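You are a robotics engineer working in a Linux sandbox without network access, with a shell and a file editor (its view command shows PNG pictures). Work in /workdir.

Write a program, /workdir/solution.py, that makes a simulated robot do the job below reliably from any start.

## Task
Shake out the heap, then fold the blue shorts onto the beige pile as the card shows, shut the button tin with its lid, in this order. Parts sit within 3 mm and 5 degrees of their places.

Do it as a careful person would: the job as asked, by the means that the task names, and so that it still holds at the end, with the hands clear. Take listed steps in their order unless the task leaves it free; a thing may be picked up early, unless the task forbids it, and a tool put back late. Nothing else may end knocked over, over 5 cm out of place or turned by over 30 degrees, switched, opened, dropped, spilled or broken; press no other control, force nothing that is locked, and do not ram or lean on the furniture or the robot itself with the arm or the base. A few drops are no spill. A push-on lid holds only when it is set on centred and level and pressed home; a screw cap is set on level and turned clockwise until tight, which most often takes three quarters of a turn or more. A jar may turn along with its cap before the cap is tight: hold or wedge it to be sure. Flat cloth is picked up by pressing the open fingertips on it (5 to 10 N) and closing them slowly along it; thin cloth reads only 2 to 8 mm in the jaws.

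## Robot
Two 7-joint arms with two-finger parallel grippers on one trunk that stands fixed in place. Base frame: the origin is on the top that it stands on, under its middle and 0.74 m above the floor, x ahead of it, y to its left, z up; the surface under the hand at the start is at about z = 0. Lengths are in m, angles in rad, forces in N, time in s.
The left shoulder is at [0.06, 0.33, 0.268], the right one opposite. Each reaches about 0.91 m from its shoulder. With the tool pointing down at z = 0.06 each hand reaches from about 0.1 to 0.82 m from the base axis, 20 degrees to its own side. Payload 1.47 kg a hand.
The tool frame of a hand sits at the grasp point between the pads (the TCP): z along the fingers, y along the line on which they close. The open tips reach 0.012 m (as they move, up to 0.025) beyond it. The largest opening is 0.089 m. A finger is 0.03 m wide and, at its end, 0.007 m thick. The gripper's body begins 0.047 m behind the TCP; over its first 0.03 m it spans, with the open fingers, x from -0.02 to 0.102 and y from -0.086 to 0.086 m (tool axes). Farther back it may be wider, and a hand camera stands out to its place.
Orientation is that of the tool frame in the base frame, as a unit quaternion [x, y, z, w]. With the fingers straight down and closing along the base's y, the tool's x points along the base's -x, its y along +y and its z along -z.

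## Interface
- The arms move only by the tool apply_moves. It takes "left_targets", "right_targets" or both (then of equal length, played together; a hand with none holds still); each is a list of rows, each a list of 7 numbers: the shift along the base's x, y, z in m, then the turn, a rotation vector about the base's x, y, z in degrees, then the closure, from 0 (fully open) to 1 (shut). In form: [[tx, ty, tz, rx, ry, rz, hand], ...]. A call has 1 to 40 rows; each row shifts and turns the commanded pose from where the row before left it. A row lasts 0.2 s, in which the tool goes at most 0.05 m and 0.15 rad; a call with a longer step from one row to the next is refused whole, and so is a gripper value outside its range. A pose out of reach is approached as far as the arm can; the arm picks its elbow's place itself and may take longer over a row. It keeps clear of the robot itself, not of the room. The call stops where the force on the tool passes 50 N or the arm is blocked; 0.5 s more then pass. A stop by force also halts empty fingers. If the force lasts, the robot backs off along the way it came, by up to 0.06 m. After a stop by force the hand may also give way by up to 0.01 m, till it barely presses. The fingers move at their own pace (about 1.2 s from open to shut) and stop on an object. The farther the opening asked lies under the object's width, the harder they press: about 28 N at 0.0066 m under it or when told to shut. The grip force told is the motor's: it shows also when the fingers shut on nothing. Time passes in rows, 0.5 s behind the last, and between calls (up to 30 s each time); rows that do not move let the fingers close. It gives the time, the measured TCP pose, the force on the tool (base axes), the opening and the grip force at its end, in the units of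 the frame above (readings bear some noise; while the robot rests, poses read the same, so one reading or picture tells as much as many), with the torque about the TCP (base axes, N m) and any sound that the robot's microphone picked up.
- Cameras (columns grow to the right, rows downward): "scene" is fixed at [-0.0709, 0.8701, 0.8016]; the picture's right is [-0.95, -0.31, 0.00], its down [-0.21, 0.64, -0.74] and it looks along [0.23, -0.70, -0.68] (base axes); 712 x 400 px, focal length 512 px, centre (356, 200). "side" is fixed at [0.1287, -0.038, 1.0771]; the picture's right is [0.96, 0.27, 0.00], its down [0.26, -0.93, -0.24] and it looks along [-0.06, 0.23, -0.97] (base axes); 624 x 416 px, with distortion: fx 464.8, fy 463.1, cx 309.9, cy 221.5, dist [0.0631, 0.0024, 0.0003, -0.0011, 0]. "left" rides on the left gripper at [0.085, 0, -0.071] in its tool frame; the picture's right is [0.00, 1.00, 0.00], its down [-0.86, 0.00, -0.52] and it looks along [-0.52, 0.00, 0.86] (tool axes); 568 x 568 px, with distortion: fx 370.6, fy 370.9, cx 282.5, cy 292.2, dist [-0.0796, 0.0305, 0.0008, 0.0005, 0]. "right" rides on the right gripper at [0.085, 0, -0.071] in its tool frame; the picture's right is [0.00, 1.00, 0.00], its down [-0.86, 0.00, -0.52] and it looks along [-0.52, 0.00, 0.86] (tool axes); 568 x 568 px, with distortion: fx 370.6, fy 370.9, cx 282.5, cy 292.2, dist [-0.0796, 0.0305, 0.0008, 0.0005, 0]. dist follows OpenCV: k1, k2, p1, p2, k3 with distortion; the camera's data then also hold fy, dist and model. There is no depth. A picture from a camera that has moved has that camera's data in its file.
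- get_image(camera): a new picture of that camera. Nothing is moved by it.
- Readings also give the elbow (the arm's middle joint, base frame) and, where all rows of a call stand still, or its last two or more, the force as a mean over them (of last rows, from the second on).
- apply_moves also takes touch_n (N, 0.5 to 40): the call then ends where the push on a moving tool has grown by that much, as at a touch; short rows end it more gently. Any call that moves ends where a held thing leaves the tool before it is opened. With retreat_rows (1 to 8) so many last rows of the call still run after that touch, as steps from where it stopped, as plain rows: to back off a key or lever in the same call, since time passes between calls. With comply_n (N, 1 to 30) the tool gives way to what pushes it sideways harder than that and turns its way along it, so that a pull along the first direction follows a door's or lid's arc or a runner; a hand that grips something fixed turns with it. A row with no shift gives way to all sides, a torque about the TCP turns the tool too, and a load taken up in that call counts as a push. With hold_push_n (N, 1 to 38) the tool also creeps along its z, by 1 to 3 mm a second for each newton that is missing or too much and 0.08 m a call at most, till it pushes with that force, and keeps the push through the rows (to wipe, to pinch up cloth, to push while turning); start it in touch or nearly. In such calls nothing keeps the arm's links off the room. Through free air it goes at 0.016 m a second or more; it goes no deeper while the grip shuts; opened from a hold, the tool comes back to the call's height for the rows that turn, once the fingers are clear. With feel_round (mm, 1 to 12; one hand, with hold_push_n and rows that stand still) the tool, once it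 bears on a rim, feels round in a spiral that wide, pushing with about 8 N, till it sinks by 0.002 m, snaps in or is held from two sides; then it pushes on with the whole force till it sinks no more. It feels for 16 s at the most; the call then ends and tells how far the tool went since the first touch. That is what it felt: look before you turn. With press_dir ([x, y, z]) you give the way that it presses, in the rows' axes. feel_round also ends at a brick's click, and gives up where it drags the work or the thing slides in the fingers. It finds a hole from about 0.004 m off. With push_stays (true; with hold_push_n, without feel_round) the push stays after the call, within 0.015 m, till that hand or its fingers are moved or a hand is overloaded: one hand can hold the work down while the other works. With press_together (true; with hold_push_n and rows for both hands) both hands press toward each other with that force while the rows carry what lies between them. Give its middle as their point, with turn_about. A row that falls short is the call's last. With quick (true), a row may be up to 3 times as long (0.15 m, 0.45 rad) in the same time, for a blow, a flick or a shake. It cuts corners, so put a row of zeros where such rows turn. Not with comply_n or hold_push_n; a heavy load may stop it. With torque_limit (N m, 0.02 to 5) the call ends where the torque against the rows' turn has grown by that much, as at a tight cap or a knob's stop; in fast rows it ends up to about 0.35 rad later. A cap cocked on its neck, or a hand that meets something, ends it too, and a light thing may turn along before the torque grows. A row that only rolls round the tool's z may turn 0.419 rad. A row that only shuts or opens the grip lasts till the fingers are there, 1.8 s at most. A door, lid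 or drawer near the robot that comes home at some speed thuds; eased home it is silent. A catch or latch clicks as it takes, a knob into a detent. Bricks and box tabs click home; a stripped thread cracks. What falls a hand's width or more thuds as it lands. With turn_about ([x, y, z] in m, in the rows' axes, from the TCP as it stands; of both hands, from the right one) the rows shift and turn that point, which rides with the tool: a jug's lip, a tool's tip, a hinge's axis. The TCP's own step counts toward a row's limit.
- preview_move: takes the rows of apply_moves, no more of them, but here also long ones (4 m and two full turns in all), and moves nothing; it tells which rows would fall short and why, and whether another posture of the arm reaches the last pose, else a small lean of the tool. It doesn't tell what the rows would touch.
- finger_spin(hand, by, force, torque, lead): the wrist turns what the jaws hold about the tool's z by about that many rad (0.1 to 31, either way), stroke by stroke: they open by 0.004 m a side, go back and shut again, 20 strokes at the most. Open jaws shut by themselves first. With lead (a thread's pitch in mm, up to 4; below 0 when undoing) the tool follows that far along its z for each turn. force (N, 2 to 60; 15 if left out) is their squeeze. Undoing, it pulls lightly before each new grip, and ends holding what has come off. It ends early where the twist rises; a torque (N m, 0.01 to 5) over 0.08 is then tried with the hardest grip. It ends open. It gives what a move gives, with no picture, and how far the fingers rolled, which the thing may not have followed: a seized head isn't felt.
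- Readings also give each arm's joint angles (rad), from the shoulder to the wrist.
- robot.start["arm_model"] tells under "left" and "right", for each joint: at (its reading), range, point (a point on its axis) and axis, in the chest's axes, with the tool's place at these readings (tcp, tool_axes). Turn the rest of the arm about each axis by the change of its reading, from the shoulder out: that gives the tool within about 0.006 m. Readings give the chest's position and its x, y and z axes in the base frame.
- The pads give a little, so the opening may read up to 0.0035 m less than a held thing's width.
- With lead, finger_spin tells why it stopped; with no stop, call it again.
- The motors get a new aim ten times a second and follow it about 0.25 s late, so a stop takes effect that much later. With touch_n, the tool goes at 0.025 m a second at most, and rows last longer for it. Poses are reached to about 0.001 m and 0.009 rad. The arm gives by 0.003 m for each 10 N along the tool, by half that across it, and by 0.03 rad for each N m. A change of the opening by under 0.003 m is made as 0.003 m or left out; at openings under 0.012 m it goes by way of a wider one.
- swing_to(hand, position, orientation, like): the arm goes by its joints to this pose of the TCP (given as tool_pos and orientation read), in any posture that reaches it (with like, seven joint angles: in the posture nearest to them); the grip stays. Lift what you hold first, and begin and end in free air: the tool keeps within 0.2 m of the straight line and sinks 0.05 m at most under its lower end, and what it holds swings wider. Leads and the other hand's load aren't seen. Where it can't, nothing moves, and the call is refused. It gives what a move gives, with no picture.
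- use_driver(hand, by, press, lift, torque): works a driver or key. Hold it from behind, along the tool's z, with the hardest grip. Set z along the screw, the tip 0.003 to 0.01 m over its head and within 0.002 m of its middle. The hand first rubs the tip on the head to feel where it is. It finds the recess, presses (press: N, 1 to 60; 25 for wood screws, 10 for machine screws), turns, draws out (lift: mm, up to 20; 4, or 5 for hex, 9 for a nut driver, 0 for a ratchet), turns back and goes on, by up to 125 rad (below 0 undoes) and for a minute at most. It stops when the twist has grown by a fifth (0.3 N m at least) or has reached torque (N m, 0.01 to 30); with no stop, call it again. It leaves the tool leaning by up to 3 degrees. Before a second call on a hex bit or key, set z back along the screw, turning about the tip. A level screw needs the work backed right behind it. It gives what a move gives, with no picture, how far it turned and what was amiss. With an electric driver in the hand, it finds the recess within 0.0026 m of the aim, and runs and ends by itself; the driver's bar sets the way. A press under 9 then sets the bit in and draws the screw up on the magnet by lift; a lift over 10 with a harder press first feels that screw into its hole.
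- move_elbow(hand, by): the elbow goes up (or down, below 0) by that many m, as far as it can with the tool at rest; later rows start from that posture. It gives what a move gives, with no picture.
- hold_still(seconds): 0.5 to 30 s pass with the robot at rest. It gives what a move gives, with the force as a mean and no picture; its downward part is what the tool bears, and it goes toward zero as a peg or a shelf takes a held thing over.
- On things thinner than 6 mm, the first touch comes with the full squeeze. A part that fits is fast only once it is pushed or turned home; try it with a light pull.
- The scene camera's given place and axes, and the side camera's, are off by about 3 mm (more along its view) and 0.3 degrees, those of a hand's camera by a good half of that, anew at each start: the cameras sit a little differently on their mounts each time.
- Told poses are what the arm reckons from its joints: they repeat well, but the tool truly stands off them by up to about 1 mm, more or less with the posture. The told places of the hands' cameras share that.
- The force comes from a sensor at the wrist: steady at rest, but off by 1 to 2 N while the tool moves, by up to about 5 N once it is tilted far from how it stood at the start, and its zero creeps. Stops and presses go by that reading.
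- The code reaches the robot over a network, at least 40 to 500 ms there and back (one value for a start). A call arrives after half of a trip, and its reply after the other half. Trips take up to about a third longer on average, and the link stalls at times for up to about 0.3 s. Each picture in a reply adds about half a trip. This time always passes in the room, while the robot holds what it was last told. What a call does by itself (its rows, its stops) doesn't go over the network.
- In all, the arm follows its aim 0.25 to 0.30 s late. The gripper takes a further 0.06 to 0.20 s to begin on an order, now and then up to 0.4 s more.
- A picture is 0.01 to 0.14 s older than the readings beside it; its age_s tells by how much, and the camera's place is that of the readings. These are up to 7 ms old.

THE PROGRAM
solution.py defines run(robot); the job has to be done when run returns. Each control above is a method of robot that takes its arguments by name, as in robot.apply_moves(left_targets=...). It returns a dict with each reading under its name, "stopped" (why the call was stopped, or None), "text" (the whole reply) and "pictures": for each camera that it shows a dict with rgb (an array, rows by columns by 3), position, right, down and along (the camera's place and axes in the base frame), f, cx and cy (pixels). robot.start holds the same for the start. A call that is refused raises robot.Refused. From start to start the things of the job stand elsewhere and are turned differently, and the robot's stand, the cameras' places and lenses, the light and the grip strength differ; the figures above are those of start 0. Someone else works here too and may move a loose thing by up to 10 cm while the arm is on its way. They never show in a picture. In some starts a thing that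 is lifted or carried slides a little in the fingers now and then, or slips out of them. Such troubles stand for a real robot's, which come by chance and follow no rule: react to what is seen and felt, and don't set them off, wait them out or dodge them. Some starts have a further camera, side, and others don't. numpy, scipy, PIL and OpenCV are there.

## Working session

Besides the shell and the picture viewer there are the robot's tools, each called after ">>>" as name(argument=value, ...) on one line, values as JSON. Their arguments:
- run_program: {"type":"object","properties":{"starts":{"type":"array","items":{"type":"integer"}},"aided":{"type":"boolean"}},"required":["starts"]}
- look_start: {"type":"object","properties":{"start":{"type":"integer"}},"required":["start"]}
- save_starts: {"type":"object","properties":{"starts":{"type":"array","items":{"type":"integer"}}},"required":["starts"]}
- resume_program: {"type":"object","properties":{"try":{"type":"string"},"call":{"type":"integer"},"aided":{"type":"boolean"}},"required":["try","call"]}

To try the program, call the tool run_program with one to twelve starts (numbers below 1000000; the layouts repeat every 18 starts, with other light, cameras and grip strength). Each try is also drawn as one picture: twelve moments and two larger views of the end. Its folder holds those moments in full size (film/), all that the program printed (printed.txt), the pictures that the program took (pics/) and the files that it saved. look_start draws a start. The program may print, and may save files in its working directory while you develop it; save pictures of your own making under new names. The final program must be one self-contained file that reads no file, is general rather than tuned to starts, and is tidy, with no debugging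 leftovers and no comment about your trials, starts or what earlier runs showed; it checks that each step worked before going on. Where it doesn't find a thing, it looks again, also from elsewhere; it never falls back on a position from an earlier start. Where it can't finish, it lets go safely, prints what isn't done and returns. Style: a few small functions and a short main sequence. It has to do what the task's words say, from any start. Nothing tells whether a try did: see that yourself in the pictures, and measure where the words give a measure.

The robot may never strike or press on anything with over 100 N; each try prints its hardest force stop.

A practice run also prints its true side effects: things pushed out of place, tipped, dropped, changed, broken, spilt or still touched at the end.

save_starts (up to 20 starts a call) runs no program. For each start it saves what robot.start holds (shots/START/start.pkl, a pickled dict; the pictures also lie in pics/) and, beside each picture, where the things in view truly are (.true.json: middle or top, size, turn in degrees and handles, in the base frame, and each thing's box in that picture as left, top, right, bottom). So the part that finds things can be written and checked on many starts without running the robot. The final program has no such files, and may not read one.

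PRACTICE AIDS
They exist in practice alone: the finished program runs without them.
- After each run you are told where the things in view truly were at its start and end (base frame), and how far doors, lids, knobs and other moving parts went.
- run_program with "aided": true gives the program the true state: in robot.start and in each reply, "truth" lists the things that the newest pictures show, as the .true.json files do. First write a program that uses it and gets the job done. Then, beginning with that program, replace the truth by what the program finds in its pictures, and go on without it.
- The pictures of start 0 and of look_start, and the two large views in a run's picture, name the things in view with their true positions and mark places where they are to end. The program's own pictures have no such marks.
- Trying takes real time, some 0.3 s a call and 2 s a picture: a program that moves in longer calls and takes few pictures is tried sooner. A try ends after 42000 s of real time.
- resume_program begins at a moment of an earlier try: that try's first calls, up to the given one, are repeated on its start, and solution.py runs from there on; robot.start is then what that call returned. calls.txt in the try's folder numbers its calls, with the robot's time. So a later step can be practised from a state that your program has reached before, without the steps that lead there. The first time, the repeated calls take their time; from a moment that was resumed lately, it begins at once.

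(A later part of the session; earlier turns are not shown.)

```bash
cd /workdir; sed -n 420,850p main.py
```

```text
    for h in HANDS:
        arms.swing(h, **overhead(h, 0.32, 0.03 + 0.17 * SIDE[h]))
    cloth = survey(arms, pile, 0.03, 0.02)
    points = GRID[cloth & (GX > 0.15) & (GX < TABLE_EDGE - 0.02)]
    middle = points.mean(0)
    tip = points[np.argmax(np.linalg.norm(points - middle, axis=1))]
    inward = unit(points[np.linalg.norm(points - tip, axis=1) < 0.07].mean(0) - tip)
    spot = tip + 0.025 * inward
    hand = "left" if spot[1] > 0 else "right"
    if np.linalg.norm(spot - SHOULDER[hand][:2]) < 0.22:
        hand = OTHER[hand]
    arms.move({OTHER[hand]: overhead(OTHER[hand], 0.36, 0.42 * -SIDE[hand])}, speed=0.08)
    pinch(arms, pile, {hand: Grip(spot, (bearing(inward) + 90) % 180 - 90, 0.055)}, thickness=0.02)
    arms.carry([hand], {hand: dict(up=0.12)})
    return hand


def views(arms, hand, turns):
    pics = []
    for turn in turns:
        if pics:
            arms.move({hand: viewpoint(hand, turn)}, speed=0.08)
        pics.append(arms.picture(hand))
    return pics


def find_lowest(arms, holder, length, yaw):
    """Shake the shorts by one hand, calm them on the table and find their lowest tip above it."""
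    free = OTHER[holder]
    level = dict(at=[*HANG_AT, HANG_TOP], yaw=yaw * SIDE[holder], lean=50 * unit(HANG_AT - SHOULDER[holder][:2]))
    arms.carry([holder], {holder: level, free: viewpoint(free), "speed": 0.07}, *shake([holder], 2))
    empties = views(arms, free, VIEW_TURNS)[::-1]
    arms.carry([holder], {holder: dict(z=length - 0.1), "speed": 0.08}, {"rows": 2}, {holder: dict(z=length + 0.08), "speed": 0.03})
    for _ in range(14):
        bottom = lower_edge(arms.picture(free), empties[0])[abs(np.linalg.norm(GRID - arms.tcp(free)[:2], axis=2) - 0.22) < CELL].min()
        note("hang", arms=arms, holder=holder, bottom=bottom)
        if 0.045 < bottom < 0.1:
            return lowest_tip(views(arms, free, VIEW_TURNS[::-1]), empties)
        step = 0.6 * (0.072 - np.clip(bottom, -0.02, 0.15))
        arms.carry([holder], {holder: dict(z=np.clip(arms.tcp(holder)[2] + step, 0.25, HANG_TOP)), "speed": 0.03})
    raise Trouble("the hanging shorts are not seen")


def take_lowest(arms, holder, length):
    """Grip the lowest tip with the free hand; tells how far it hung below the other."""
    free = OTHER[holder]
    for yaw in (60, 0, 110, 30):
        tip = find_lowest(arms, holder, length, yaw)
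        tip = note("tip", arms=arms, holder=holder, tip=tip) or tip
        length = arms.tcp(holder)[2] - tip[2]

        def jaws(back, z):
            return {**sideways(free, np.array(tip), back, z, 90, 68), "gap": 0.07}

        arms.carry([holder], {holder: dict(z=length + 0.155), free: jaws(0.14, 0.14), "speed": 0.03}, {free: jaws(0.008, 0.135)},
                   {free: jaws(0.008, 0.174), "speed": 0.025})
        note("before grip", arms=arms, free=free)
        arms.carry([holder], {free: dict(gap=0.0)})
        note("gripped", arms=arms, free=free)
        if arms.holds(free):
            return np.linalg.norm(arms.tcp(holder) - arms.tcp(free))
        arms.move({free: dict(gap=FULL)}, {free: viewpoint(free)})
    raise Trouble("the lowest tip was missed")


def hand_over(arms, giver, length):
    """Bring the lower hand up, and open the other once it is below."""
    taker, apart = OTHER[giver], max(0.22, 0.5 * length)

    def pair(z_giver, z_taker):
        return {h: dict(at=[HANG_AT[0], HANG_AT[1] + SIDE[h] * apart / 2, z], yaw=90 * SIDE[h], lean=[0, -35 * SIDE[h]])
                for h, z in ((giver, z_giver), (taker, z_taker))}

    arms.carry([taker], pair(0.5, 0.5), pair(0.35, 0.35 + 0.6 * length), {giver: dict(gap=FULL)},
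               {giver: sideways(giver, HANG_AT, 0.26, 0.3)}, speed=0.07)
    return taker


def centre_line(pile):
    """Where the middle of the open shorts is to lie, so that their right side seam comes well onto the pile."""
    return np.clip(pile.at(0.25, 0)[1] + 0.455, -0.06, -0.015)


def lay_open(arms, y, length):
    """Shake the shorts by both hands, swing their lower edge in and draw them out on the table."""

    def pair(x, z, **more):
        return {**{h: dict(at=[x, y + SIDE[h] * 0.43 * length, z], yaw=90 * SIDE[h], lean=[0, 0]) for h in HANDS}, **more}

    arms.carry(HANDS, pair(0.33, 0.62, speed=0.07), *shake(HANDS, 3))
    note("spread", arms=arms)
    arms.carry(HANDS, pair(0.18, 0.535, rows=4), pair(0.18, 0.495), pair(0.19, 0.455), pair(0.22, 0.42),
               pair(0.38, 0.29), pair(0.54, 0.15), pair(0.595, 0.07), speed=0.05)
    note("laid held", arms=arms)


def open_shorts(cloth):
    """Frame of the shorts if they lie open."""
    points = GRID[cloth]
    right, left = (points[np.argmax(points @ [-1, 0.75 * side])] for side in (-1, 1))
    shorts = Frame((left + right) / 2, bearing(left - right) - 90)
    fit = overlap(cloth, shorts, np.vstack([HALF, HALF[::-1] * [1, -1]]), 0.26)
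    good = fit > 0.85 and abs(shorts.angle) < 25
    good = note("open", cloth=cloth, frame=shorts, fit=fit, waist=np.linalg.norm(left - right), good=good) or good
    return shorts if good else None


def shake_out(arms, pile, holder):
    """Go from lowest tip to lowest tip until the hands have both outer hem corners and the shorts come to lie open."""
    length, ready = 0.56, False
    for _ in range(12):
        length = take_lowest(arms, holder, length)
        if not (ready and length > 0.6):
            holder, length, ready = hand_over(arms, holder, length), 0.68, True
            continue
        lay_open(arms, centre_line(pile), length)
        arms.carry(["right"], {"left": dict(gap=FULL)}, {"left": dict(up=0.2), "speed": 0.07})
        cloth = survey(arms, pile, centre_line(pile), hands=["left"])
        shorts = open_shorts(cloth)
        if shorts:
            return shorts
        note("again", arms=arms)
        arms.carry(["right"], {"left": sideways("left", HANG_AT, 0.26, 0.3), "right": dict(at=[0.5, -0.22, 0.3])}, speed=0.07)
        holder, length, ready = "right", 0.68, False
    raise Trouble("the shorts do not come open")


def draw_in(arms, pile, shorts):
    """Press the open shorts at the waist and slide them in, square, until most of the legs lie on the table."""
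    beside = shorts.local(pile.at(0.05, BOARD[:, 1].max() + 0.03))[1]
    spots = {"left": (0.04, 0.125), "right": (0.04, np.clip(beside, -0.09, -0.05))}

    def tips(hand, frame, z):
        return tips_at(hand, frame.at(*spots[hand]), z, frame.angle + 70 * SIDE[hand], gap=0.02)

    for h in HANDS:
        arms.move({h: dict(gap=FULL)})
        arms.swing(h, **tips(h, shorts, 0.15))
        arms.move({h: tips(h, shorts, 0.008)})
        arms.move({h: {}, "rows": 4}, hold_push_n=6, push_stays=True)
    note("pressed", arms=arms)
    target = Frame([WAIST_X, np.clip(shorts.origin[1], *np.maximum(centre_line(pile) + [-0.01, 0.01], -0.04))], P["angle"])
    arms.move({h: tips(h, target, arms.tcp(h)[2] - TIPS) for h in HANDS}, speed=0.012, hold_push_n=6)
    arms.move({h: dict(up=0.08) for h in HANDS})


def take_seam(arms, pile, shorts, cloth, downs):
    """Pinch and lift the right side seam; a hand that loses it looks again and takes a little more. Tells where and how much."""
    spots, extra, empty = {}, {}, HANDS
    for more in (0.0, 0.01, 0.02, 0.03):
        for h in empty:
            if more:
                arms.move({h: overhead(h, *spots[h], 0.32)}, speed=0.08)
                cloth = cloth_map([arms.picture(h)], pile)
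            spots[h] = shorts.at(downs[h], edge_at(shorts.local(GRID[cloth]), downs[h], -1) + P["nip"][h] + more / 2)
            extra[h] = more
        pinch(arms, pile, {h: Grip(spots[h], shorts.angle, 0.04 + more) for h in empty})
        note("nipped", arms=arms, more=more)
        arms.move({h: dict(up=0.06) for h in empty})
        note("seam lifted", arms=arms)
        empty = [h for h in HANDS if not arms.holds(h)]
        if not empty:
            return {h: shorts.local(spots[h]) for h in HANDS}, extra
    raise Trouble("the side seam does not stay in the fingers")


def fold_legs(arms, pile):
    """Lay the right half on the left one by its side seam, held taut, and brush the seam over."""
    cloth = survey(arms, pile, centre_line(pile))
    shorts = open_shorts(cloth)
    if not shorts:
        raise Trouble("the shorts do not lie open")
    far = shorts.local(pile.at(PILE_BOX[1, 0], 0.22))[0]
    downs = {"left": 0.025, "right": min(far - 0.018, 0.335)}
    starts, extra = take_seam(arms, pile, shorts, cloth, downs)
    ends = {h: np.array([down, edge_at(shorts.local(GRID[cloth]), down, 1) - 0.026 - P["short"] - 1.2 * extra[h]]) for h, down in downs.items()}
    taut = np.linalg.norm(ends["left"] - ends["right"]) - 0.005
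    note("seam taken", arms=arms, downs=downs, ends=ends)

    def swept(share, rise):
        tips = {h: np.array([*((1 - share) * starts[h] + share * ends[h]),
                             (PILE_TOP + 0.012) * (1 - share) + P["high"] * share + rise * SWEEP_RISE[h]]) for h in HANDS}
        tips["right"][0] = tips["left"][0] + np.sqrt(taut ** 2 - ((tips["right"] - tips["left"])[1:] ** 2).sum())
        leans = {"left": [-10 * share, -20 * min(1, 2 - 2 * share)], "right": [0, 0]}
        return {h: tips_at(h, shorts.at(*tips[h][:2]), tips[h][2], shorts.angle, leans[h]) for h in HANDS}

    def brush(out, z, lean):
        return {h: tips_at(h, shorts.at(*(ends[h] + [0, out])), z + 0.02 * np.radians(lean), shorts.angle, [0, lean]) for h in HANDS}

    arms.carry(HANDS, *[swept(*stage) for stage in SWEEP], speed=0.04)
    note("leg held", arms=arms)
    arms.move({h: dict(gap=0.025) for h in HANDS})
    note("opened", arms=arms)
    arms.move(brush(0.02, P["low"], 8), brush(P["brush"], P["low"], 15), speed=0.012)
    note("brushed", arms=arms)
    arms.move(brush(P["brush"], 0.1, 15))


def doubled_shorts(cloth):
    """Frame of the doubled shorts, with the origin at the waist end of their fold."""
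    points = GRID[cloth]
    corner = points[np.argmax(points @ [-1, -1])]
    rough = Frame(corner, 0).local(points)
    downs = np.arange(0.04, 0.23, 0.02)
    slope, offset = np.polyfit(downs, [edge_at(rough, down, -1) for down in downs], 1)
    shorts = Frame(corner + [0, offset], np.degrees(np.arctan(slope)))
    local = shorts.local(points)
    shorts = Frame(shorts.at(np.percentile(local[(local[:, 1] > 0.02) & (local[:, 1] < 0.17), 0], 1), 0), shorts.angle)
    fit = overlap(cloth, shorts, HALF, 0.3)
    note("doubled", cloth=cloth, frame=shorts, fit=fit)
    if fit < 0.75:
        raise Trouble("the legs do not lie on each other")
    return shorts


def try_hip(arms, seam):
    """Lift the left hand's pinch and look under it; if the lower leg stays lying, lay the upper one back a little."""
    arms.move({"left": dict(up=0.05)}, {"left": dict(at=arms.tcp("left")[:2] - 0.022 * seam.axes[1])})
    pic = arms.picture("left")
    under = seam.mask(np.array([[-0.015, -0.012], [0.015, -0.012], [0.015, -0.03], [-0.015, -0.03]]))
    note("hip lifted", arms=arms, behind=sample(pic, blue(pic, -0.05), plane(0.003))[under].mean())
    if sample(pic, blue(pic, -0.05), plane(0.003))[under].mean() > 0.5:
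        arms.move({"left": dict(up=-0.035)}, {"left": dict(gap=P["gap"])})


def take_fold_line(arms, pile):
    """Pinch both ends of the fold line, the left one where the lower leg shows beside the upper."""
    cloth = survey(arms, pile, centre_line(pile) + 0.12)
    shorts = doubled_shorts(cloth)
    local = shorts.local(GRID[cloth])
    hip, crotch, along = P["fold"] + P["skew"], P["fold"], np.arange(-0.04, 0.05, 0.01)
    slope, seam = np.polyfit(along, [edge_at(local, hip + d, 1) for d in along], 1)
    yaw = shorts.angle + np.degrees(np.arctan(slope)) + 90
    grips = {"left": Grip(shorts.at(hip, seam - P["bite"]), yaw, P["gap"], -P["lean"] * heading(yaw)),
             "right": Grip(shorts.at(crotch, edge_at(local, crotch - 0.025, -1) + 0.016), shorts.angle - 90, P["gap"])}
    empty = HANDS
    for _ in range(4):
        pinch(arms, pile, {h: grips[h] for h in empty}, thickness=0.01, force=P["force"])
        note("hip taken", arms=arms, at=grips["left"].at, slope=slope, seam=seam)
        if "left" in empty:
            try_hip(arms, Frame(shorts.at(hip, seam), yaw - 90))
        empty = [h for h in HANDS if not arms.holds(h)]
        if not empty:
            return shorts, {h: shorts.local(g.at) - [g.gap / 2 - 0.005, 0] for h, g in grips.items()}
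        arms.move({h: dict(gap=P["gap"]) for h in empty}, {h: dict(up=0.06) for h in empty})
    raise Trouble("the fold line does not stay in the fingers")


def fold_onto_pile(arms, pile, shorts, spots):
    """Lift the doubled shorts by their fold line and draw them out on the pile, waistband on top."""

    def pair(frame, back, z, lean=0.0, wider=0.0, **more):
        return {**{h: tips_at(h, frame.at(spots[h][0] - back, spots[h][1] + wider * (h == "left")), z, frame.angle + 90 * SIDE[h],
                              -lean * frame.axes[0]) for h in HANDS}, **more}

    arms.carry(HANDS, pair(shorts, 0.02, 0.18), pair(shorts, 0.05, 0.38))
    before = arms.tcp("left")
    arms.carry(HANDS, pair(shorts, 0.05, 0.38, wider=0.04), touch_n=3)
    spots["left"][1] += (arms.tcp("left") - before)[:2] @ shorts.axes[1] - 0.006
    note("stretched", arms=arms, spots=spots)
    target, reach = Frame(pile.at(0.012, 0), pile.angle + 2), np.mean([spot[0] for spot in spots.values()])

    def over(down, height, **more):
        return pair(target, reach - down, PILE_TOP + height, 30, **more)

    arms.carry(HANDS, pair(shorts, 0.05, 0.38), *shake(HANDS, 2, 0.06), over(0.1, reach + 0.08, speed=0.05), {"rows": 2})
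    note("over pile", arms=arms)
    arms.carry(HANDS, over(-0.015, reach + 0.03, rows=5), {"rows": 2}, over(0.03, reach - 0.035), over(reach - 0.04, 0.07, speed=0.03),
               over(reach, 0.028, speed=0.02), speed=0.05)
    note("on pile", arms=arms)
    arms.move({h: dict(gap=0.05) for h in HANDS}, over(reach + 0.005, 0.045, speed=0.02), over(reach + 0.03, 0.16))


def pat_flat(arms, pile):
    """Press the folded shorts down along their folds and seams."""
    arms.swing("right", **tips_at("right", pile.at(*PATS[0]), 0.2, 0, gap=0.04))
    for spot in PATS:
        place = pile.at(*spot)
        over, on = (tips_at("right", place, PILE_TOP + z, bearing(place - SHOULDER["right"][:2])) for z in (0.06, 0.018))
        arms.move({"right": dict(z=over["at"][2])}, {"right": over}, {}, {"right": on})
        arms.move({"right": {}, "rows": 4}, hold_push_n=10)
        note("pat", arms=arms, spot=spot)
    arms.move({"right": dict(up=0.1)})


def check_fold(arms, pile):
    """Look whether the shorts cover the pile to its edges and stick out nowhere."""
    arms.move({"right": overhead("right", *pile.at(0.15, 0.15), 0.55), "left": overhead("left", 0.36, 0.15)}, speed=0.08)
    pic = arms.picture("right")
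    cloth = largest(ndimage.binary_opening(sample(pic, blue(pic, -0.05), plane(PILE_TOP + 0.01)) > 0.5, iterations=2))
    local = pile.local(GRID[cloth]) if cloth.any() else np.zeros((1, 2))
    off = np.array([local.min(0), local.max(0)]) - PILE_BOX
    fit = overlap(cloth, pile, FOLDED, 1)
    note("done", arms=arms, pile=pile, off=off, fit=fit)
    if P["redo"] and (max(abs(off).max(), abs(off[1] - off[0]).max()) > 0.022 or fit < 0.85):
        raise Trouble("the shorts do not lie neatly on the pile")


def regain(arms, pile):
    """Get the shorts into one hand, from wherever they are; tells which."""
    holders = [h for h in HANDS if arms.holds(h)]
    if len(holders) == 2:
        return hand_over(arms, min(HANDS, key=lambda h: arms.tcp(h)[2]), 0.2)
    arms.move({h: dict(gap=FULL) for h in HANDS if h not in holders}, {h: dict(z=max(arms.tcp(h)[2], 0.25)) for h in HANDS})
    return holders[0] if holders else take_heap(arms, pile)


def fold_shorts(arms):
    pile = arms.pile = arms.pile or locate_pile(arms)
    draw_in(arms, pile, shake_out(arms, pile, regain(arms, pile)))
    fold_legs(arms, pile)
    fold_onto_pile(arms, pile, *take_fold_line(arms, pile))
    check_fold(arms, pile)
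    pat_flat(arms, pile)
    check_fold(arms, pile)


# ---------------------------------------------------------------- tin

def look_for(arms, disc, spot, height, yaw, reach):
    """Look down with the left hand, the spot a little ahead of what the fingers may hold."""
    goal = dict(at=[*(spot - 0.07 * heading(yaw)), height - 0.105], yaw=yaw, lean=31 * heading(yaw))
    arms.move({"left": goal}, speed=0.07)
    return find_disc(arms.picture("left"), disc, spot, reach)


def locate_disc(arms, disc):
    """Middle of a round thing, from two opposite views, in which the camera's errors cancel."""
    for x, y, yaw in ((0.30, 0.40, 70), (0.30, 0.54, -70), (0.36, 0.47, 0)):
        spot = look_for(arms, disc, np.array([x, y]), 0.42, yaw, 0.2)
        if spot is not None:
            first, second = (look_for(arms, disc, spot, 0.25, yaw, 0.05) for yaw in (-80, 100))
            if first is not None and second is not None and np.linalg.norm(first - second) < 0.015:
                return (first + second) / 2
    raise Trouble(f"the {disc.name} is not seen")


def lower_on(arms, spot, end):
    """Set the upright left hand truly over a spot and lower it until it touches; tells how high it is then."""
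    arms.move({"left": dict(z=max(arms.tcp("left")[2], 0.075))}, {"left": dict(at=[*spot, 0.075], yaw=LID_YAW, lean=[0, 0])})
    arms.move({"left": dict(z=0.069)}, {"rows": 2})
    arms.move({"left": dict(at=arms.state["left"][:2] + spot - arms.tcp("left")[:2])}, {"rows": 2})
    note("lid hover", arms=arms, at=spot)
    arms.move({"left": dict(z=end)}, touch_n=3)
    return arms.tcp("left")[2]


def feel_top(arms, spot):
    arms.move({"left": dict(z=max(arms.tcp("left")[2], 0.09))}, {"left": dict(gap=0.02)})
    return lower_on(arms, spot, 0.03) - TIPS


def take_lid(arms, lid):
    """Grip the lid by its side; tells how far its middle lies from the hand's."""
    top = feel_top(arms, lid)
    note("lid top", arms=arms, top=top, at=lid)
    if not 0.012 < top < 0.031:
        raise Trouble("the lid is not where it was seen")
    arms.move({"left": dict(up=0.015)})
    arms.move({"left": dict(gap=0.075)}, {"left": dict(z=top + 0.008)}, {"left": dict(gap=0.0)})
    note("lid taken", arms=arms, at=lid)
    if abs(arms.width("left") - 2 * LID.radius) > 0.004:
        arms.move({"left": dict(gap=0.075)})
        raise Trouble("the lid is not in the fingers")
    return (lid - arms.tcp("left")[:2]) @ heading(LID_YAW) * heading(LID_YAW)


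def set_lid(arms, spot):
    """Lower the lid over the tin, and a little to each side while it bears on the rim; true if it goes over."""
    for nudge in np.array([[0, 0], [1, 0], [-1, 0], [0, 1], [0, -1]]) * 0.0015:
        above = lower_on(arms, spot + nudge, 0.04) - SHUT.top - 0.0085
        note("lid set", arms=arms, at=spot + nudge)
        if above < 0.0023:
            return above > -0.0023 and arms.holds("left")
    return False


def shut_tin(arms):
    let_go(arms)
    arms.swing("left", **overhead("left", 0.32, 0.42, 0.42))
    tin, lid = locate_disc(arms, TIN), locate_disc(arms, LID)
    seated = set_lid(arms, tin - take_lid(arms, lid))
    if not seated:
        lower_on(arms, lid, 0.022)
    arms.move({"left": dict(gap=0.075)})
    if not seated:
        raise Trouble("the lid does not go over the tin")
    feel_top(arms, tin)
    arms.move({"left": {}, "rows": 5}, hold_push_n=25)
    top = arms.tcp("left")[2] - TIPS
    note("lid pressed", arms=arms, top=top, at=tin)
    arms.move({"left": dict(z=0.12)})
    if abs(top - SHUT.top) > 0.004 or look_for(arms, SHUT, tin, 0.3, LID_YAW, 0.008) is None:
        raise Trouble("the lid does not sit on the tin")


# ---------------------------------------------------------------- job

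def let_go(arms):
    """Set down on the free middle of the table whatever the hands hold, and lift them clear."""
    for h in HANDS:
        if arms.holds(h):
            arms.move({h: dict(z=max(arms.tcp(h)[2], 0.2))}, {h: dict(at=[0.33, 0.12 + 0.13 * SIDE[h], 0.2], lean=[0, 0])}, {h: dict(z=0.07)})
            arms.move({h: dict(z=0.025)}, touch_n=3)
        arms.move({h: dict(gap=FULL)}, {h: dict(z=max(arms.tcp(h)[2], 0.25))})


def attempt(arms, step, times, until):
    """Do a step, and again where its checks fail, while there is time; tells what is amiss in the end."""
    for _ in range(times):
        try:
            return step(arms)
        except (Trouble, arms.robot.Refused) as trouble:
            amiss = str(trouble)
            note("trouble", arms=arms, what=trouble)
        if arms.now["time"] > until:
            break
    return amiss


def run(robot):
    arms = Arms(robot)
    arms.swing("right", **overhead("right", 0.36, -0.36, 0.465))
    arms.swing("left", **overhead("left", 0.32, 0.2))
    for step, job, until in ((fold_shorts, "fold the shorts onto the pile", 900), (shut_tin, "shut the tin", 1400)):
        amiss = attempt(arms, step, 12, until)
        let_go(arms)
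        if amiss:
            print(f"Not done: {job} ({amiss}).")
```

```bash
cd /workdir; cat lg2.py; cp main.py old/main028.py; for s in 1 6; do echo == $s; awk '/hip taken/{f=1} f' runs/028_start$s/log.txt | cut -c1-420 | head -40; done
```

```text
import sys,re,numpy as np
for s in sys.argv[2:]:
    out=[];t=0
    for l in open(f'runs/{sys.argv[1]}_start{s}/log.txt'):
        l=l.rstrip()
        m=re.match(r'  #(\d+) t([\d.]+)',l)
        if m:
            t=float(m[2])
            if re.search('stopped',l) and 'as much as was asked' not in l: out.append(f'STOP#{m[1]}:'+re.search(r'stopped in row \d+(.{0,60})',l)[1] if 'stopped in row' in l else f'STOP#{m[1]}')
            continue
        m=re.match(r'#(\d+) gripped (\[.*?\]) w(\S+) TRUE (\[\[.*?\]\])',l)
        if m:
            d=np.linalg.norm(np.array(eval(m[4]))-eval(m[2]),axis=1); out.append(['H0','H1','W2','W3'][d.argmin()]+f':{1000*d.min():.0f}'+('x' if float(m[3])<0.5 else '')); continue
        m=re.match(r'#(\d+) gripped (\[.*?\]) w(\S+)',l)
        if m: out.append('g'+m[3]); continue
        m=re.match(r'#(\d+) (open|doubled) origin (\S+) angle (\S+) fit=(\d\.\d\d?)',l)
        if m: out.append(f'{m[2]}{m[3]}{m[4]} f{m[5]}'); continue
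        m=re.match(r'#(\d+) (seam lifted|hip taken|on pile) w(\S+) (\S+)',l)
        if m: out.append(f'{m[2].split()[0]} {m[3]},{m[4]}'); continue
        m=re.match(r'#(\d+) done .* off (\S+) fit (\S+)(.* top (\S+))?',l)
        if m: out.append(f'DONE#{m[1]} {m[2]} f{m[3]} top{m[5]} t{t:.0f}'); continue
        m=re.match(r'#(\d+) (trouble|again) (.*?)( TRUE|$)',l)
        if m: out.append(f'\n   !#{m[1]} t{t:.0f} {m[2] if m[2]=="again" else m[3]}'); continue
        m=re.match(r'#(\d+) hip lifted (\S+) behind=(\S+)',l)
        if m: out.append(f'behind {m[3]}'); continue
        if l.startswith('#lid set'): out.append('lid'+l.split()[3][1:5])
    print(s,' | '.join(out).replace('0.','.'))
== 1
#136 hip taken w10.0 10.4 at=[0.41509061 0.17514687] slope=0.19524195668995853 seam=0.2651636217557145 TRUE [[0.431,0.037,0.033],[0.524,0.205,-0.102],[0.157,0.141,0.012],[0.163,0.121,0.025]] neck [0.134,-0.046,0.017] open 0.39 top 0.038 
  #137 t221.3 r7744 | l [0.415,0.16,0.077] w8.3 F[-0.5,0.6,-0.8] q[1.38,-0.04,-1.0,2.6,0.43,0.48,1.68]
#138 hip lifted w8.3 behind=0.00 TRUE [[0.435,0.025,0.034],[0.513,0.215,-0.079],[0.163,0.147,0.012],[0.168,0.126,0.025]] neck [0.136,-0.042,0.014] open 0.37 top 0.073 
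  #139 t224.3 r7848 | l [0.34,0.183,0.401] w4.1 F[-0.6,-0.1,-1.1] q[1.11,-0.57,-0.41,2.01,-0.22,1.67,2.22] | r [0.304,-0.05,0.4] w9.2 F[0.4,0.1,-1.3] q[2.67,0.66,-2.28,1.84,0.48,1.75,2.03]
  #140 t225.8 r7879 | l [0.341,0.19,0.401] w4.1 F[-0.7,-1.6,-0.8] OFF [-0.006,-0.031,-0.003] 0.01 q[1.09,-0.58,-0.41,2.01,-0.22,1.68,2.2] | r [0.304,-0.048,0.4] w9.5 F[0.8,2.2,-1.8] q[2.67,0.66,-2.28,1.84,0.49,1.74,2.03] stopped in row 1 (left hand): the force on the tool changed by as much as was asked; the commanded pose now lies on the row's line,as far along as the tool got
#140 stretched w4.1 9.5 {'spots': {'left': array([0.2475    ,0.25099497]),'right': array([0.2315    ,0.01672715])}}
  #141 t230.7 r7985 | l [0.296,-0.26,0.38] w4.1 F[-0.5,-0.7,-1.0] q[1.16,0.56,-0.29,0.96,0.66,1.61,2.54] | r [0.285,-0.503,0.38] w9.2 F[0.9,1.5,-0.6] q[2.12,0.3,-2.66,1.88,-0.16,1.96,0.94]
#143 over pile w4.1 9.2  TRUE [[0.311,-0.25,0.182],[0.354,-0.415,0.049],[0.256,-0.53,0.04],[0.219,-0.354,0.124]] neck [0.221,-0.461,0.12] open 0.15 top 0.376 
#corners over pile [[135,273,182],[182,109,49],[87,-8,40],[45,167,124]]
  #144 t236.1 r8123 | l [0.436,-0.261,0.09] w4.1 F[-0.9,-0.1,-0.1] q[0.98,1.03,-0.23,0.92,0.67,1.3,2.21] | r [0.425,-0.501,0.089] w9.2 F[0.5,0.8,0.8] q[2.07,-0.5,-2.33,1.96,-0.48,1.4,1.56]
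#146 on pile w4.1 9.2  TRUE [[0.295,-0.283,0.059],[0.342,-0.459,0.042],[0.193,-0.579,0.001],[0.182,-0.336,0.054]] neck [0.165,-0.482,0.095] open 0.33 top 0.101 
#corners on pile [[120,240,59],[171,65,42],[25,-59,1],[8,184,54]]
  #147 t239.1 r8182 | l [0.463,-0.257,0.221] w49.6 F[-0.2,0.3,0.1] q[0.98,0.84,-0.31,0.93,0.7,1.34,2.22] | r [0.455,-0.501,0.221] w50.0 F[0.9,0.0,1.1] q[2.12,-0.4,-2.3,1.67,-0.37,1.73,1.47]
  #148 t241.4 r8190 | l [0.326,0.161,0.393] w88.7 F[0.1,0.8,-0.2] q[1.18,-1.0,-0.24,2.46,-0.59,1.27,0.8] | r [0.287,-0.371,0.445] w88.7 F[0.4,0.3,-0.6] q[2.46,1.22,-3.04,2.39,0.37,1.49,-0.49]
#152 done pile [0.169,-0.519] -1.5 off [[-21,-104],[-3,-44]] fit 0.665 TRUE [[0.291,-0.282,0.059],[0.342,-0.459,0.041],[0.193,-0.579,0.001],[0.182,-0.334,0.052]] neck [0.163,-0.481,0.094] open 0.33 top 0.1 
#corners [[116,240,59],[171,65,41],[25,-59,1],[8,186,52]] top 0.1
  #154 t248.7 r8226 | r [0.421,-0.486,0.082] w39.3 F[0.5,0.3,0.7] q[-0.1,0.0,-0.31,2.51,0.0,0.63,-0.0]
  #155 t250.1 r8270 | r [0.421,-0.486,0.07] w39.3 F[0.5,0.4,1.5] OFF [0.001,-0.0,-0.012] 0.00 q[-0.1,0.04,-0.3,2.52,0.02,0.59,-0.01]
#pat (0.25,0.04) 0.046 [0.5,0.4,1.5] 0.101
  #157 t252.5 r8315 | r [0.422,-0.396,0.082] w39.6 F[0.6,-0.3,0.4] q[0.01,-0.07,-0.19,2.6,-0.03,0.61,0.02]
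  #158 t253.9 r8358 | r [0.423,-0.396,0.069] w39.6 F[0.7,0.5,5.6] OFF [0.001,0.0,-0.013] 0.01 q[0.01,-0.04,-0.19,2.61,-0.01,0.56,0.01]
#pat (0.25,0.13) 0.045 [0.7,0.5,5.6] 0.101
  #159 t256.0 r8399 | r [0.424,-0.301,0.08] w39.6 F[0.7,-0.2,0.3] q[0.14,-0.07,-0.06,2.61,-0.01,0.61,0.01]
  #160 t257.5 r8435 | r [0.424,-0.301,0.068] w39.6 F[-0.3,0.0,7.3] OFF [-0.001,-0.0,-0.014] 0.01 q[0.14,-0.04,-0.06,2.62,-0.0,0.57,0.01]
#pat (0.25,0.225) 0.044 [-0.3,0.0,7.3] 0.101
  #161 t259.6 r8468 | r [0.369,-0.28,0.08] w39.6 F[0.1,-0.3,1.9] q[0.18,-0.25,-0.01,2.79,-0.01,0.6,0.0]
  #162 t261.0 r8493 | r [0.369,-0.28,0.072] w39.6 F[-0.6,-0.2,3.1] OFF [-0.001,-0.0,-0.01] 0.01 q[0.18,-0.22,-0.01,2.79,-0.01,0.57,0.0]
#pat (0.195,0.245) 0.048 [-0.6,-0.2,3.1] 0.101
  #163 t263.1 r8514 | r [0.368,-0.374,0.082] w39.6 F[0.3,0.3,0.6] q[-0.01,-0.26,-0.14,2.79,-0.06,0.62,0.05]
  #164 t264.6 r8539 | r [0.369,-0.374,0.069] w39.6 F[-0.5,1.1,6.9] OFF [0.001,0.0,-0.013] 0.00 q[-0.01,-0.22,-0.14,2.8,-0.06,0.56,0.04]
#pat (0.195,0.15) 0.045 [-0.5,1.1,6.9] 0.101
  #165 t266.7 r8568 | r [0.364,-0.485,0.079] w39.6 F[0.8,0.2,0.3] q[-0.19,-0.15,-0.3,2.69,-0.07,0.6,0.05]
  #166 t268.2 r8595 | r [0.364,-0.485,0.069] w39.6 F[-0.7,-0.1,5.8] OFF [-0.001,-0.0,-0.013] 0.00 q[-0.18,-0.12,-0.3,2.7,-0.06,0.56,0.04]
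#pat (0.195,0.04) 0.045 [-0.7,-0.1,5.8] 0.101
  #167 t270.1 r8623 | r [0.31,-0.483,0.08] w39.6 F[0.1,0.3,0.9] q[-0.27,-0.34,-0.31,2.85,-0.17,0.63,0.12]
  #168 t271.5 r8651 | r [0.31,-0.483,0.072] w39.3 F[-0.2,0.9,4.4] OFF [-0.0,0.0,-0.01] 0.00 q[-0.27,-0.3,-0.31,2.86,-0.16,0.59,0.11]
#pat (0.14,0.04) 0.048 [-0.2,0.9,4.4] 0.101
  #169 t273.4 r8679 | r [0.312,-0.403,0.081] w39.6 F[0.7,-0.2,0.3] q[-0.13,-0.46,-0.18,2.95,-0.13,0.65,0.1]
  #170 t274.9 r8710 | r [0.313,-0.403,0.068] w39.6 F[-1.4,-0.1,7.5] OFF [0.001,-0.0,-0.014] 0.00 q[-0.13,-0.41,-0.19,2.96,-0.13,0.59,0.1]
#pat (0.14,0.12) 0.044 [-1.4,-0.1,7.5] 0.101
== 6
#155 hip taken w9.7 8.0 at=[0.41567337 0.18521288] slope=0.2754556777928001 seam=0.26348758437695685 TRUE [[0.53,0.049,0.018],[0.514,0.206,-0.092],[0.165,0.128,0.01],[0.168,0.129,0.026]] neck [0.143,-0.047,0.017] open 0.39 top 0.038 
  #156 t283.3 r8602 | l [0.417,0.173,0.078] w8.5 F[0.3,-0.4,-0.2] q[1.42,-0.13,-1.12,2.67,0.7,0.4,1.45]
#157 hip lifted w8.5 behind=0.00 TRUE [[0.545,0.047,-0.004],[0.507,0.207,-0.08],[0.165,0.128,0.01],[0.168,0.129,0.025]] neck [0.144,-0.047,0.017] open 0.38 top 0.076 
  #158 t286.7 r8691 | l [0.342,0.191,0.402] w7.6 F[-0.1,-0.4,-0.1] q[0.92,-0.55,-0.3,2.01,-0.17,1.66,2.15] | r [0.311,-0.041,0.4] w7.1 F[-0.5,0.4,-2.3] q[2.65,0.62,-2.25,1.82,0.48,1.73,2.02]
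  #159 t288.4 r8724 | l [0.342,0.202,0.401] w3.9 F[0.1,-0.1,-0.4] OFF [-0.003,-0.028,-0.003] 0.01 q[0.9,-0.56,-0.31,2.02,-0.17,1.66,2.13] | r [0.311,-0.039,0.401] w7.1 F[-0.5,0.3,-1.7] q[2.65,0.62,-2.24,1.81,0.48,1.74,2.03] stopped in row 1 (left hand): the force on the tool changed by as much as was asked; the commanded pose now lies on the row's line,as far along as the tool got
#159 stretched w3.9 7.1 {'spots': {'left': array([0.2475    ,0.25231024]),'right': array([0.2315    ,0.01666198])}}
  #160 t293.3 r8833 | l [0.299,-0.246,0.381] w3.9 F[0.1,-0.4,-0.6] q[1.04,0.55,-0.1,0.94,0.55,1.64,2.59] | r [0.292,-0.488,0.38] w6.9 F[0.2,-0.2,-1.7] q[2.17,0.3,-2.67,1.88,-0.15,1.98,0.97]
#162 over pile w3.9 6.9  TRUE [[0.311,-0.244,0.18],[0.252,-0.426,0.049],[0.242,-0.487,0.066],[0.241,-0.351,0.125]] neck [0.203,-0.527,0.138] open 0.13 top 0.38 
#corners over pile [[132,264,180],[74,81,49],[65,20,66],[63,156,125]]
  #163 t299.3 r9059 | l [0.438,-0.243,0.09] w3.9 F[0.4,0.1,-0.6] q[0.89,1.02,-0.1,0.93,0.54,1.32,2.27] | r [0.432,-0.483,0.089] w6.9 F[-1.0,-0.1,-0.1] q[2.13,-0.49,-2.35,1.96,-0.46,1.4,1.57]
#165 on pile w3.9 6.9  TRUE [[0.271,-0.263,0.043],[0.25,-0.426,0.041],[0.197,-0.486,0.041],[0.182,-0.338,0.055]] neck [0.185,-0.526,0.061] open 0.29 top 0.088 
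#corners on pile [[92,244,43],[72,81,41],[20,21,41],[3,169,55]]
  #166 t303.2 r9176 | l [0.466,-0.238,0.223] w49.9 F[-0.2,-0.3,0.2] q[0.86,0.82,-0.11,0.93,0.54,1.36,2.28] | r [0.462,-0.483,0.222] w50.4 F[0.1,-0.1,0.3] q[2.17,-0.4,-2.31,1.67,-0.36,1.74,1.49]
  #167 t305.8 r9184 | l [0.324,0.159,0.396] w88.8 F[0.3,-0.5,1.0] q[1.01,-0.97,-0.16,2.47,-0.46,1.21,0.7] | r [0.292,-0.355,0.444] w88.8 F[-0.1,-0.3,-0.1] q[2.51,1.21,-3.02,2.39,0.37,1.48,-0.45]
#171 done pile [0.177,-0.506] -0.5 off [[-12,-33],[-9,-38]] fit 0.808 TRUE [[0.271,-0.263,0.042],[0.25,-0.426,0.041],[0.197,-0.486,0.041],[0.182,-0.338,0.054]] neck [0.184,-0.526,0.06] open 0.3 top 0.084 
#corners [[92,244,42],[72,81,41],[20,21,41],[3,169,54]] top 0.084
  #173 t314.8 r9229 | r [0.428,-0.468,0.082] w40.5 F[-0.3,-0.2,1.2] q[-0.08,0.01,-0.28,2.51,0.0,0.64,-0.0]
  #174 t316.5 r9302 | r [0.428,-0.469,0.074] w40.7 F[-0.5,-0.4,5.3] q[-0.08,0.03,-0.28,2.51,0.01,0.61,-0.01]
#pat (0.25,0.04) 0.050 [-0.5,-0.4,5.3] 0.083
  #176 t319.4 r9385 | r [0.427,-0.378,0.079] w40.5 F[0.0,0.1,-0.1] q[0.03,-0.06,-0.16,2.59,-0.02,0.61,0.02]
  #177 t321.1 r9433 | r [0.428,-0.379,0.068] w40.7 F[-4.6,0.1,12.4] OFF [-0.0,0.0,-0.014] 0.01 q[0.03,-0.02,-0.16,2.6,-0.01,0.56,0.02]
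#pat (0.25,0.13) 0.044 [-4.6,0.1,12.4] 0.083
  #178 t322.4 r9463 | r [0.428,-0.354,0.119] w40.0 F[-0.2,0.2,0.4] OFF [-0.001,-0.07,0.037] 0.19 q[0.06,-0.17,-0.12,2.57,-0.03,0.74,0.02] stopped in row 3 (right hand): the held thing left the tool; the commanded pose is now the measured one
  #179 t324.1 r9469 | r [0.428,-0.353,0.103] w40.0 F[-0.7,0.0,0.2] OFF [0.0,0.0,-0.017] 0.01 q[0.07,-0.13,-0.14,2.58,-0.03,0.69,-0.16]
#pat (0.25,0.225) 0.079 [-0.7,0.0,0.2] 0.083
  #180 t326.2 r9481 | r [0.374,-0.263,0.082] w40.0 F[-0.4,-0.2,0.4] q[0.19,-0.22,0.02,2.75,0.01,0.62,-0.01]
  #181 t327.9 r9529 | r [0.374,-0.263,0.068] w40.5 F[-2.6,-1.1,8.0] OFF [0.0,0.0,-0.014] 0.00 q[0.19,-0.18,0.02,2.77,0.01,0.55,-0.0]
#pat (0.195,0.245) 0.044 [-2.6,-1.1,8.0] 0.083
  #182 t330.4 r9587 | r [0.372,-0.358,0.08] w39.6 F[-0.3,-0.1,0.4] q[0.01,-0.25,-0.11,2.78,-0.04,0.61,0.03]
  #183 t332.0 r9637 | r [0.373,-0.359,0.068] w40.5 F[-4.5,0.0,11.7] OFF [-0.0,-0.0,-0.014] 0.00 q[0.01,-0.2,-0.11,2.79,-0.04,0.55,0.03]
#pat (0.195,0.15) 0.044 [-4.5,0.0,11.7] 0.083
  #184 t334.4 r9701 | r [0.372,-0.469,0.078] w40.0 F[-1.0,-0.3,1.6] q[-0.17,-0.15,-0.26,2.69,-0.06,0.6,0.05]
  #185 t336.1 r9758 | r [0.372,-0.469,0.073] w40.0 F[-1.4,0.6,7.9] OFF [-0.0,-0.0,-0.009] 0.00 q[-0.17,-0.13,-0.26,2.7,-0.06,0.57,0.04]
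#pat (0.195,0.04) 0.049 [-1.4,0.6,7.9] 0.083
  #186 t338.2 r9799 | r [0.317,-0.467,0.079] w40.0 F[0.3,0.2,1.2] q[-0.25,-0.34,-0.27,2.85,-0.15,0.62,0.1]
  #187 t339.9 r9841 | r [0.317,-0.467,0.074] w40.0 F[-0.5,-0.4,5.8] OFF [-0.0,0.0,-0.008] 0.00 q[-0.25,-0.32,-0.27,2.86,-0.15,0.59,0.11]
#pat (0.14,0.04) 0.050 [-0.5,-0.4,5.8] 0.083
  #188 t342.1 r9887 | r [0.317,-0.387,0.08] w40.0 F[-0.4,0.1,1.4] q[-0.09,-0.45,-0.15,2.95,-0.11,0.64,0.08]
  #189 t343.8 r9930 | r [0.318,-0.388,0.074] w40.0 F[-1.0,-0.1,6.0] q[-0.09,-0.43,-0.15,2.95,-0.12,0.61,0.08]
#pat (0.14,0.12) 0.050 [-1.0,-0.1,6.0] 0.083
```

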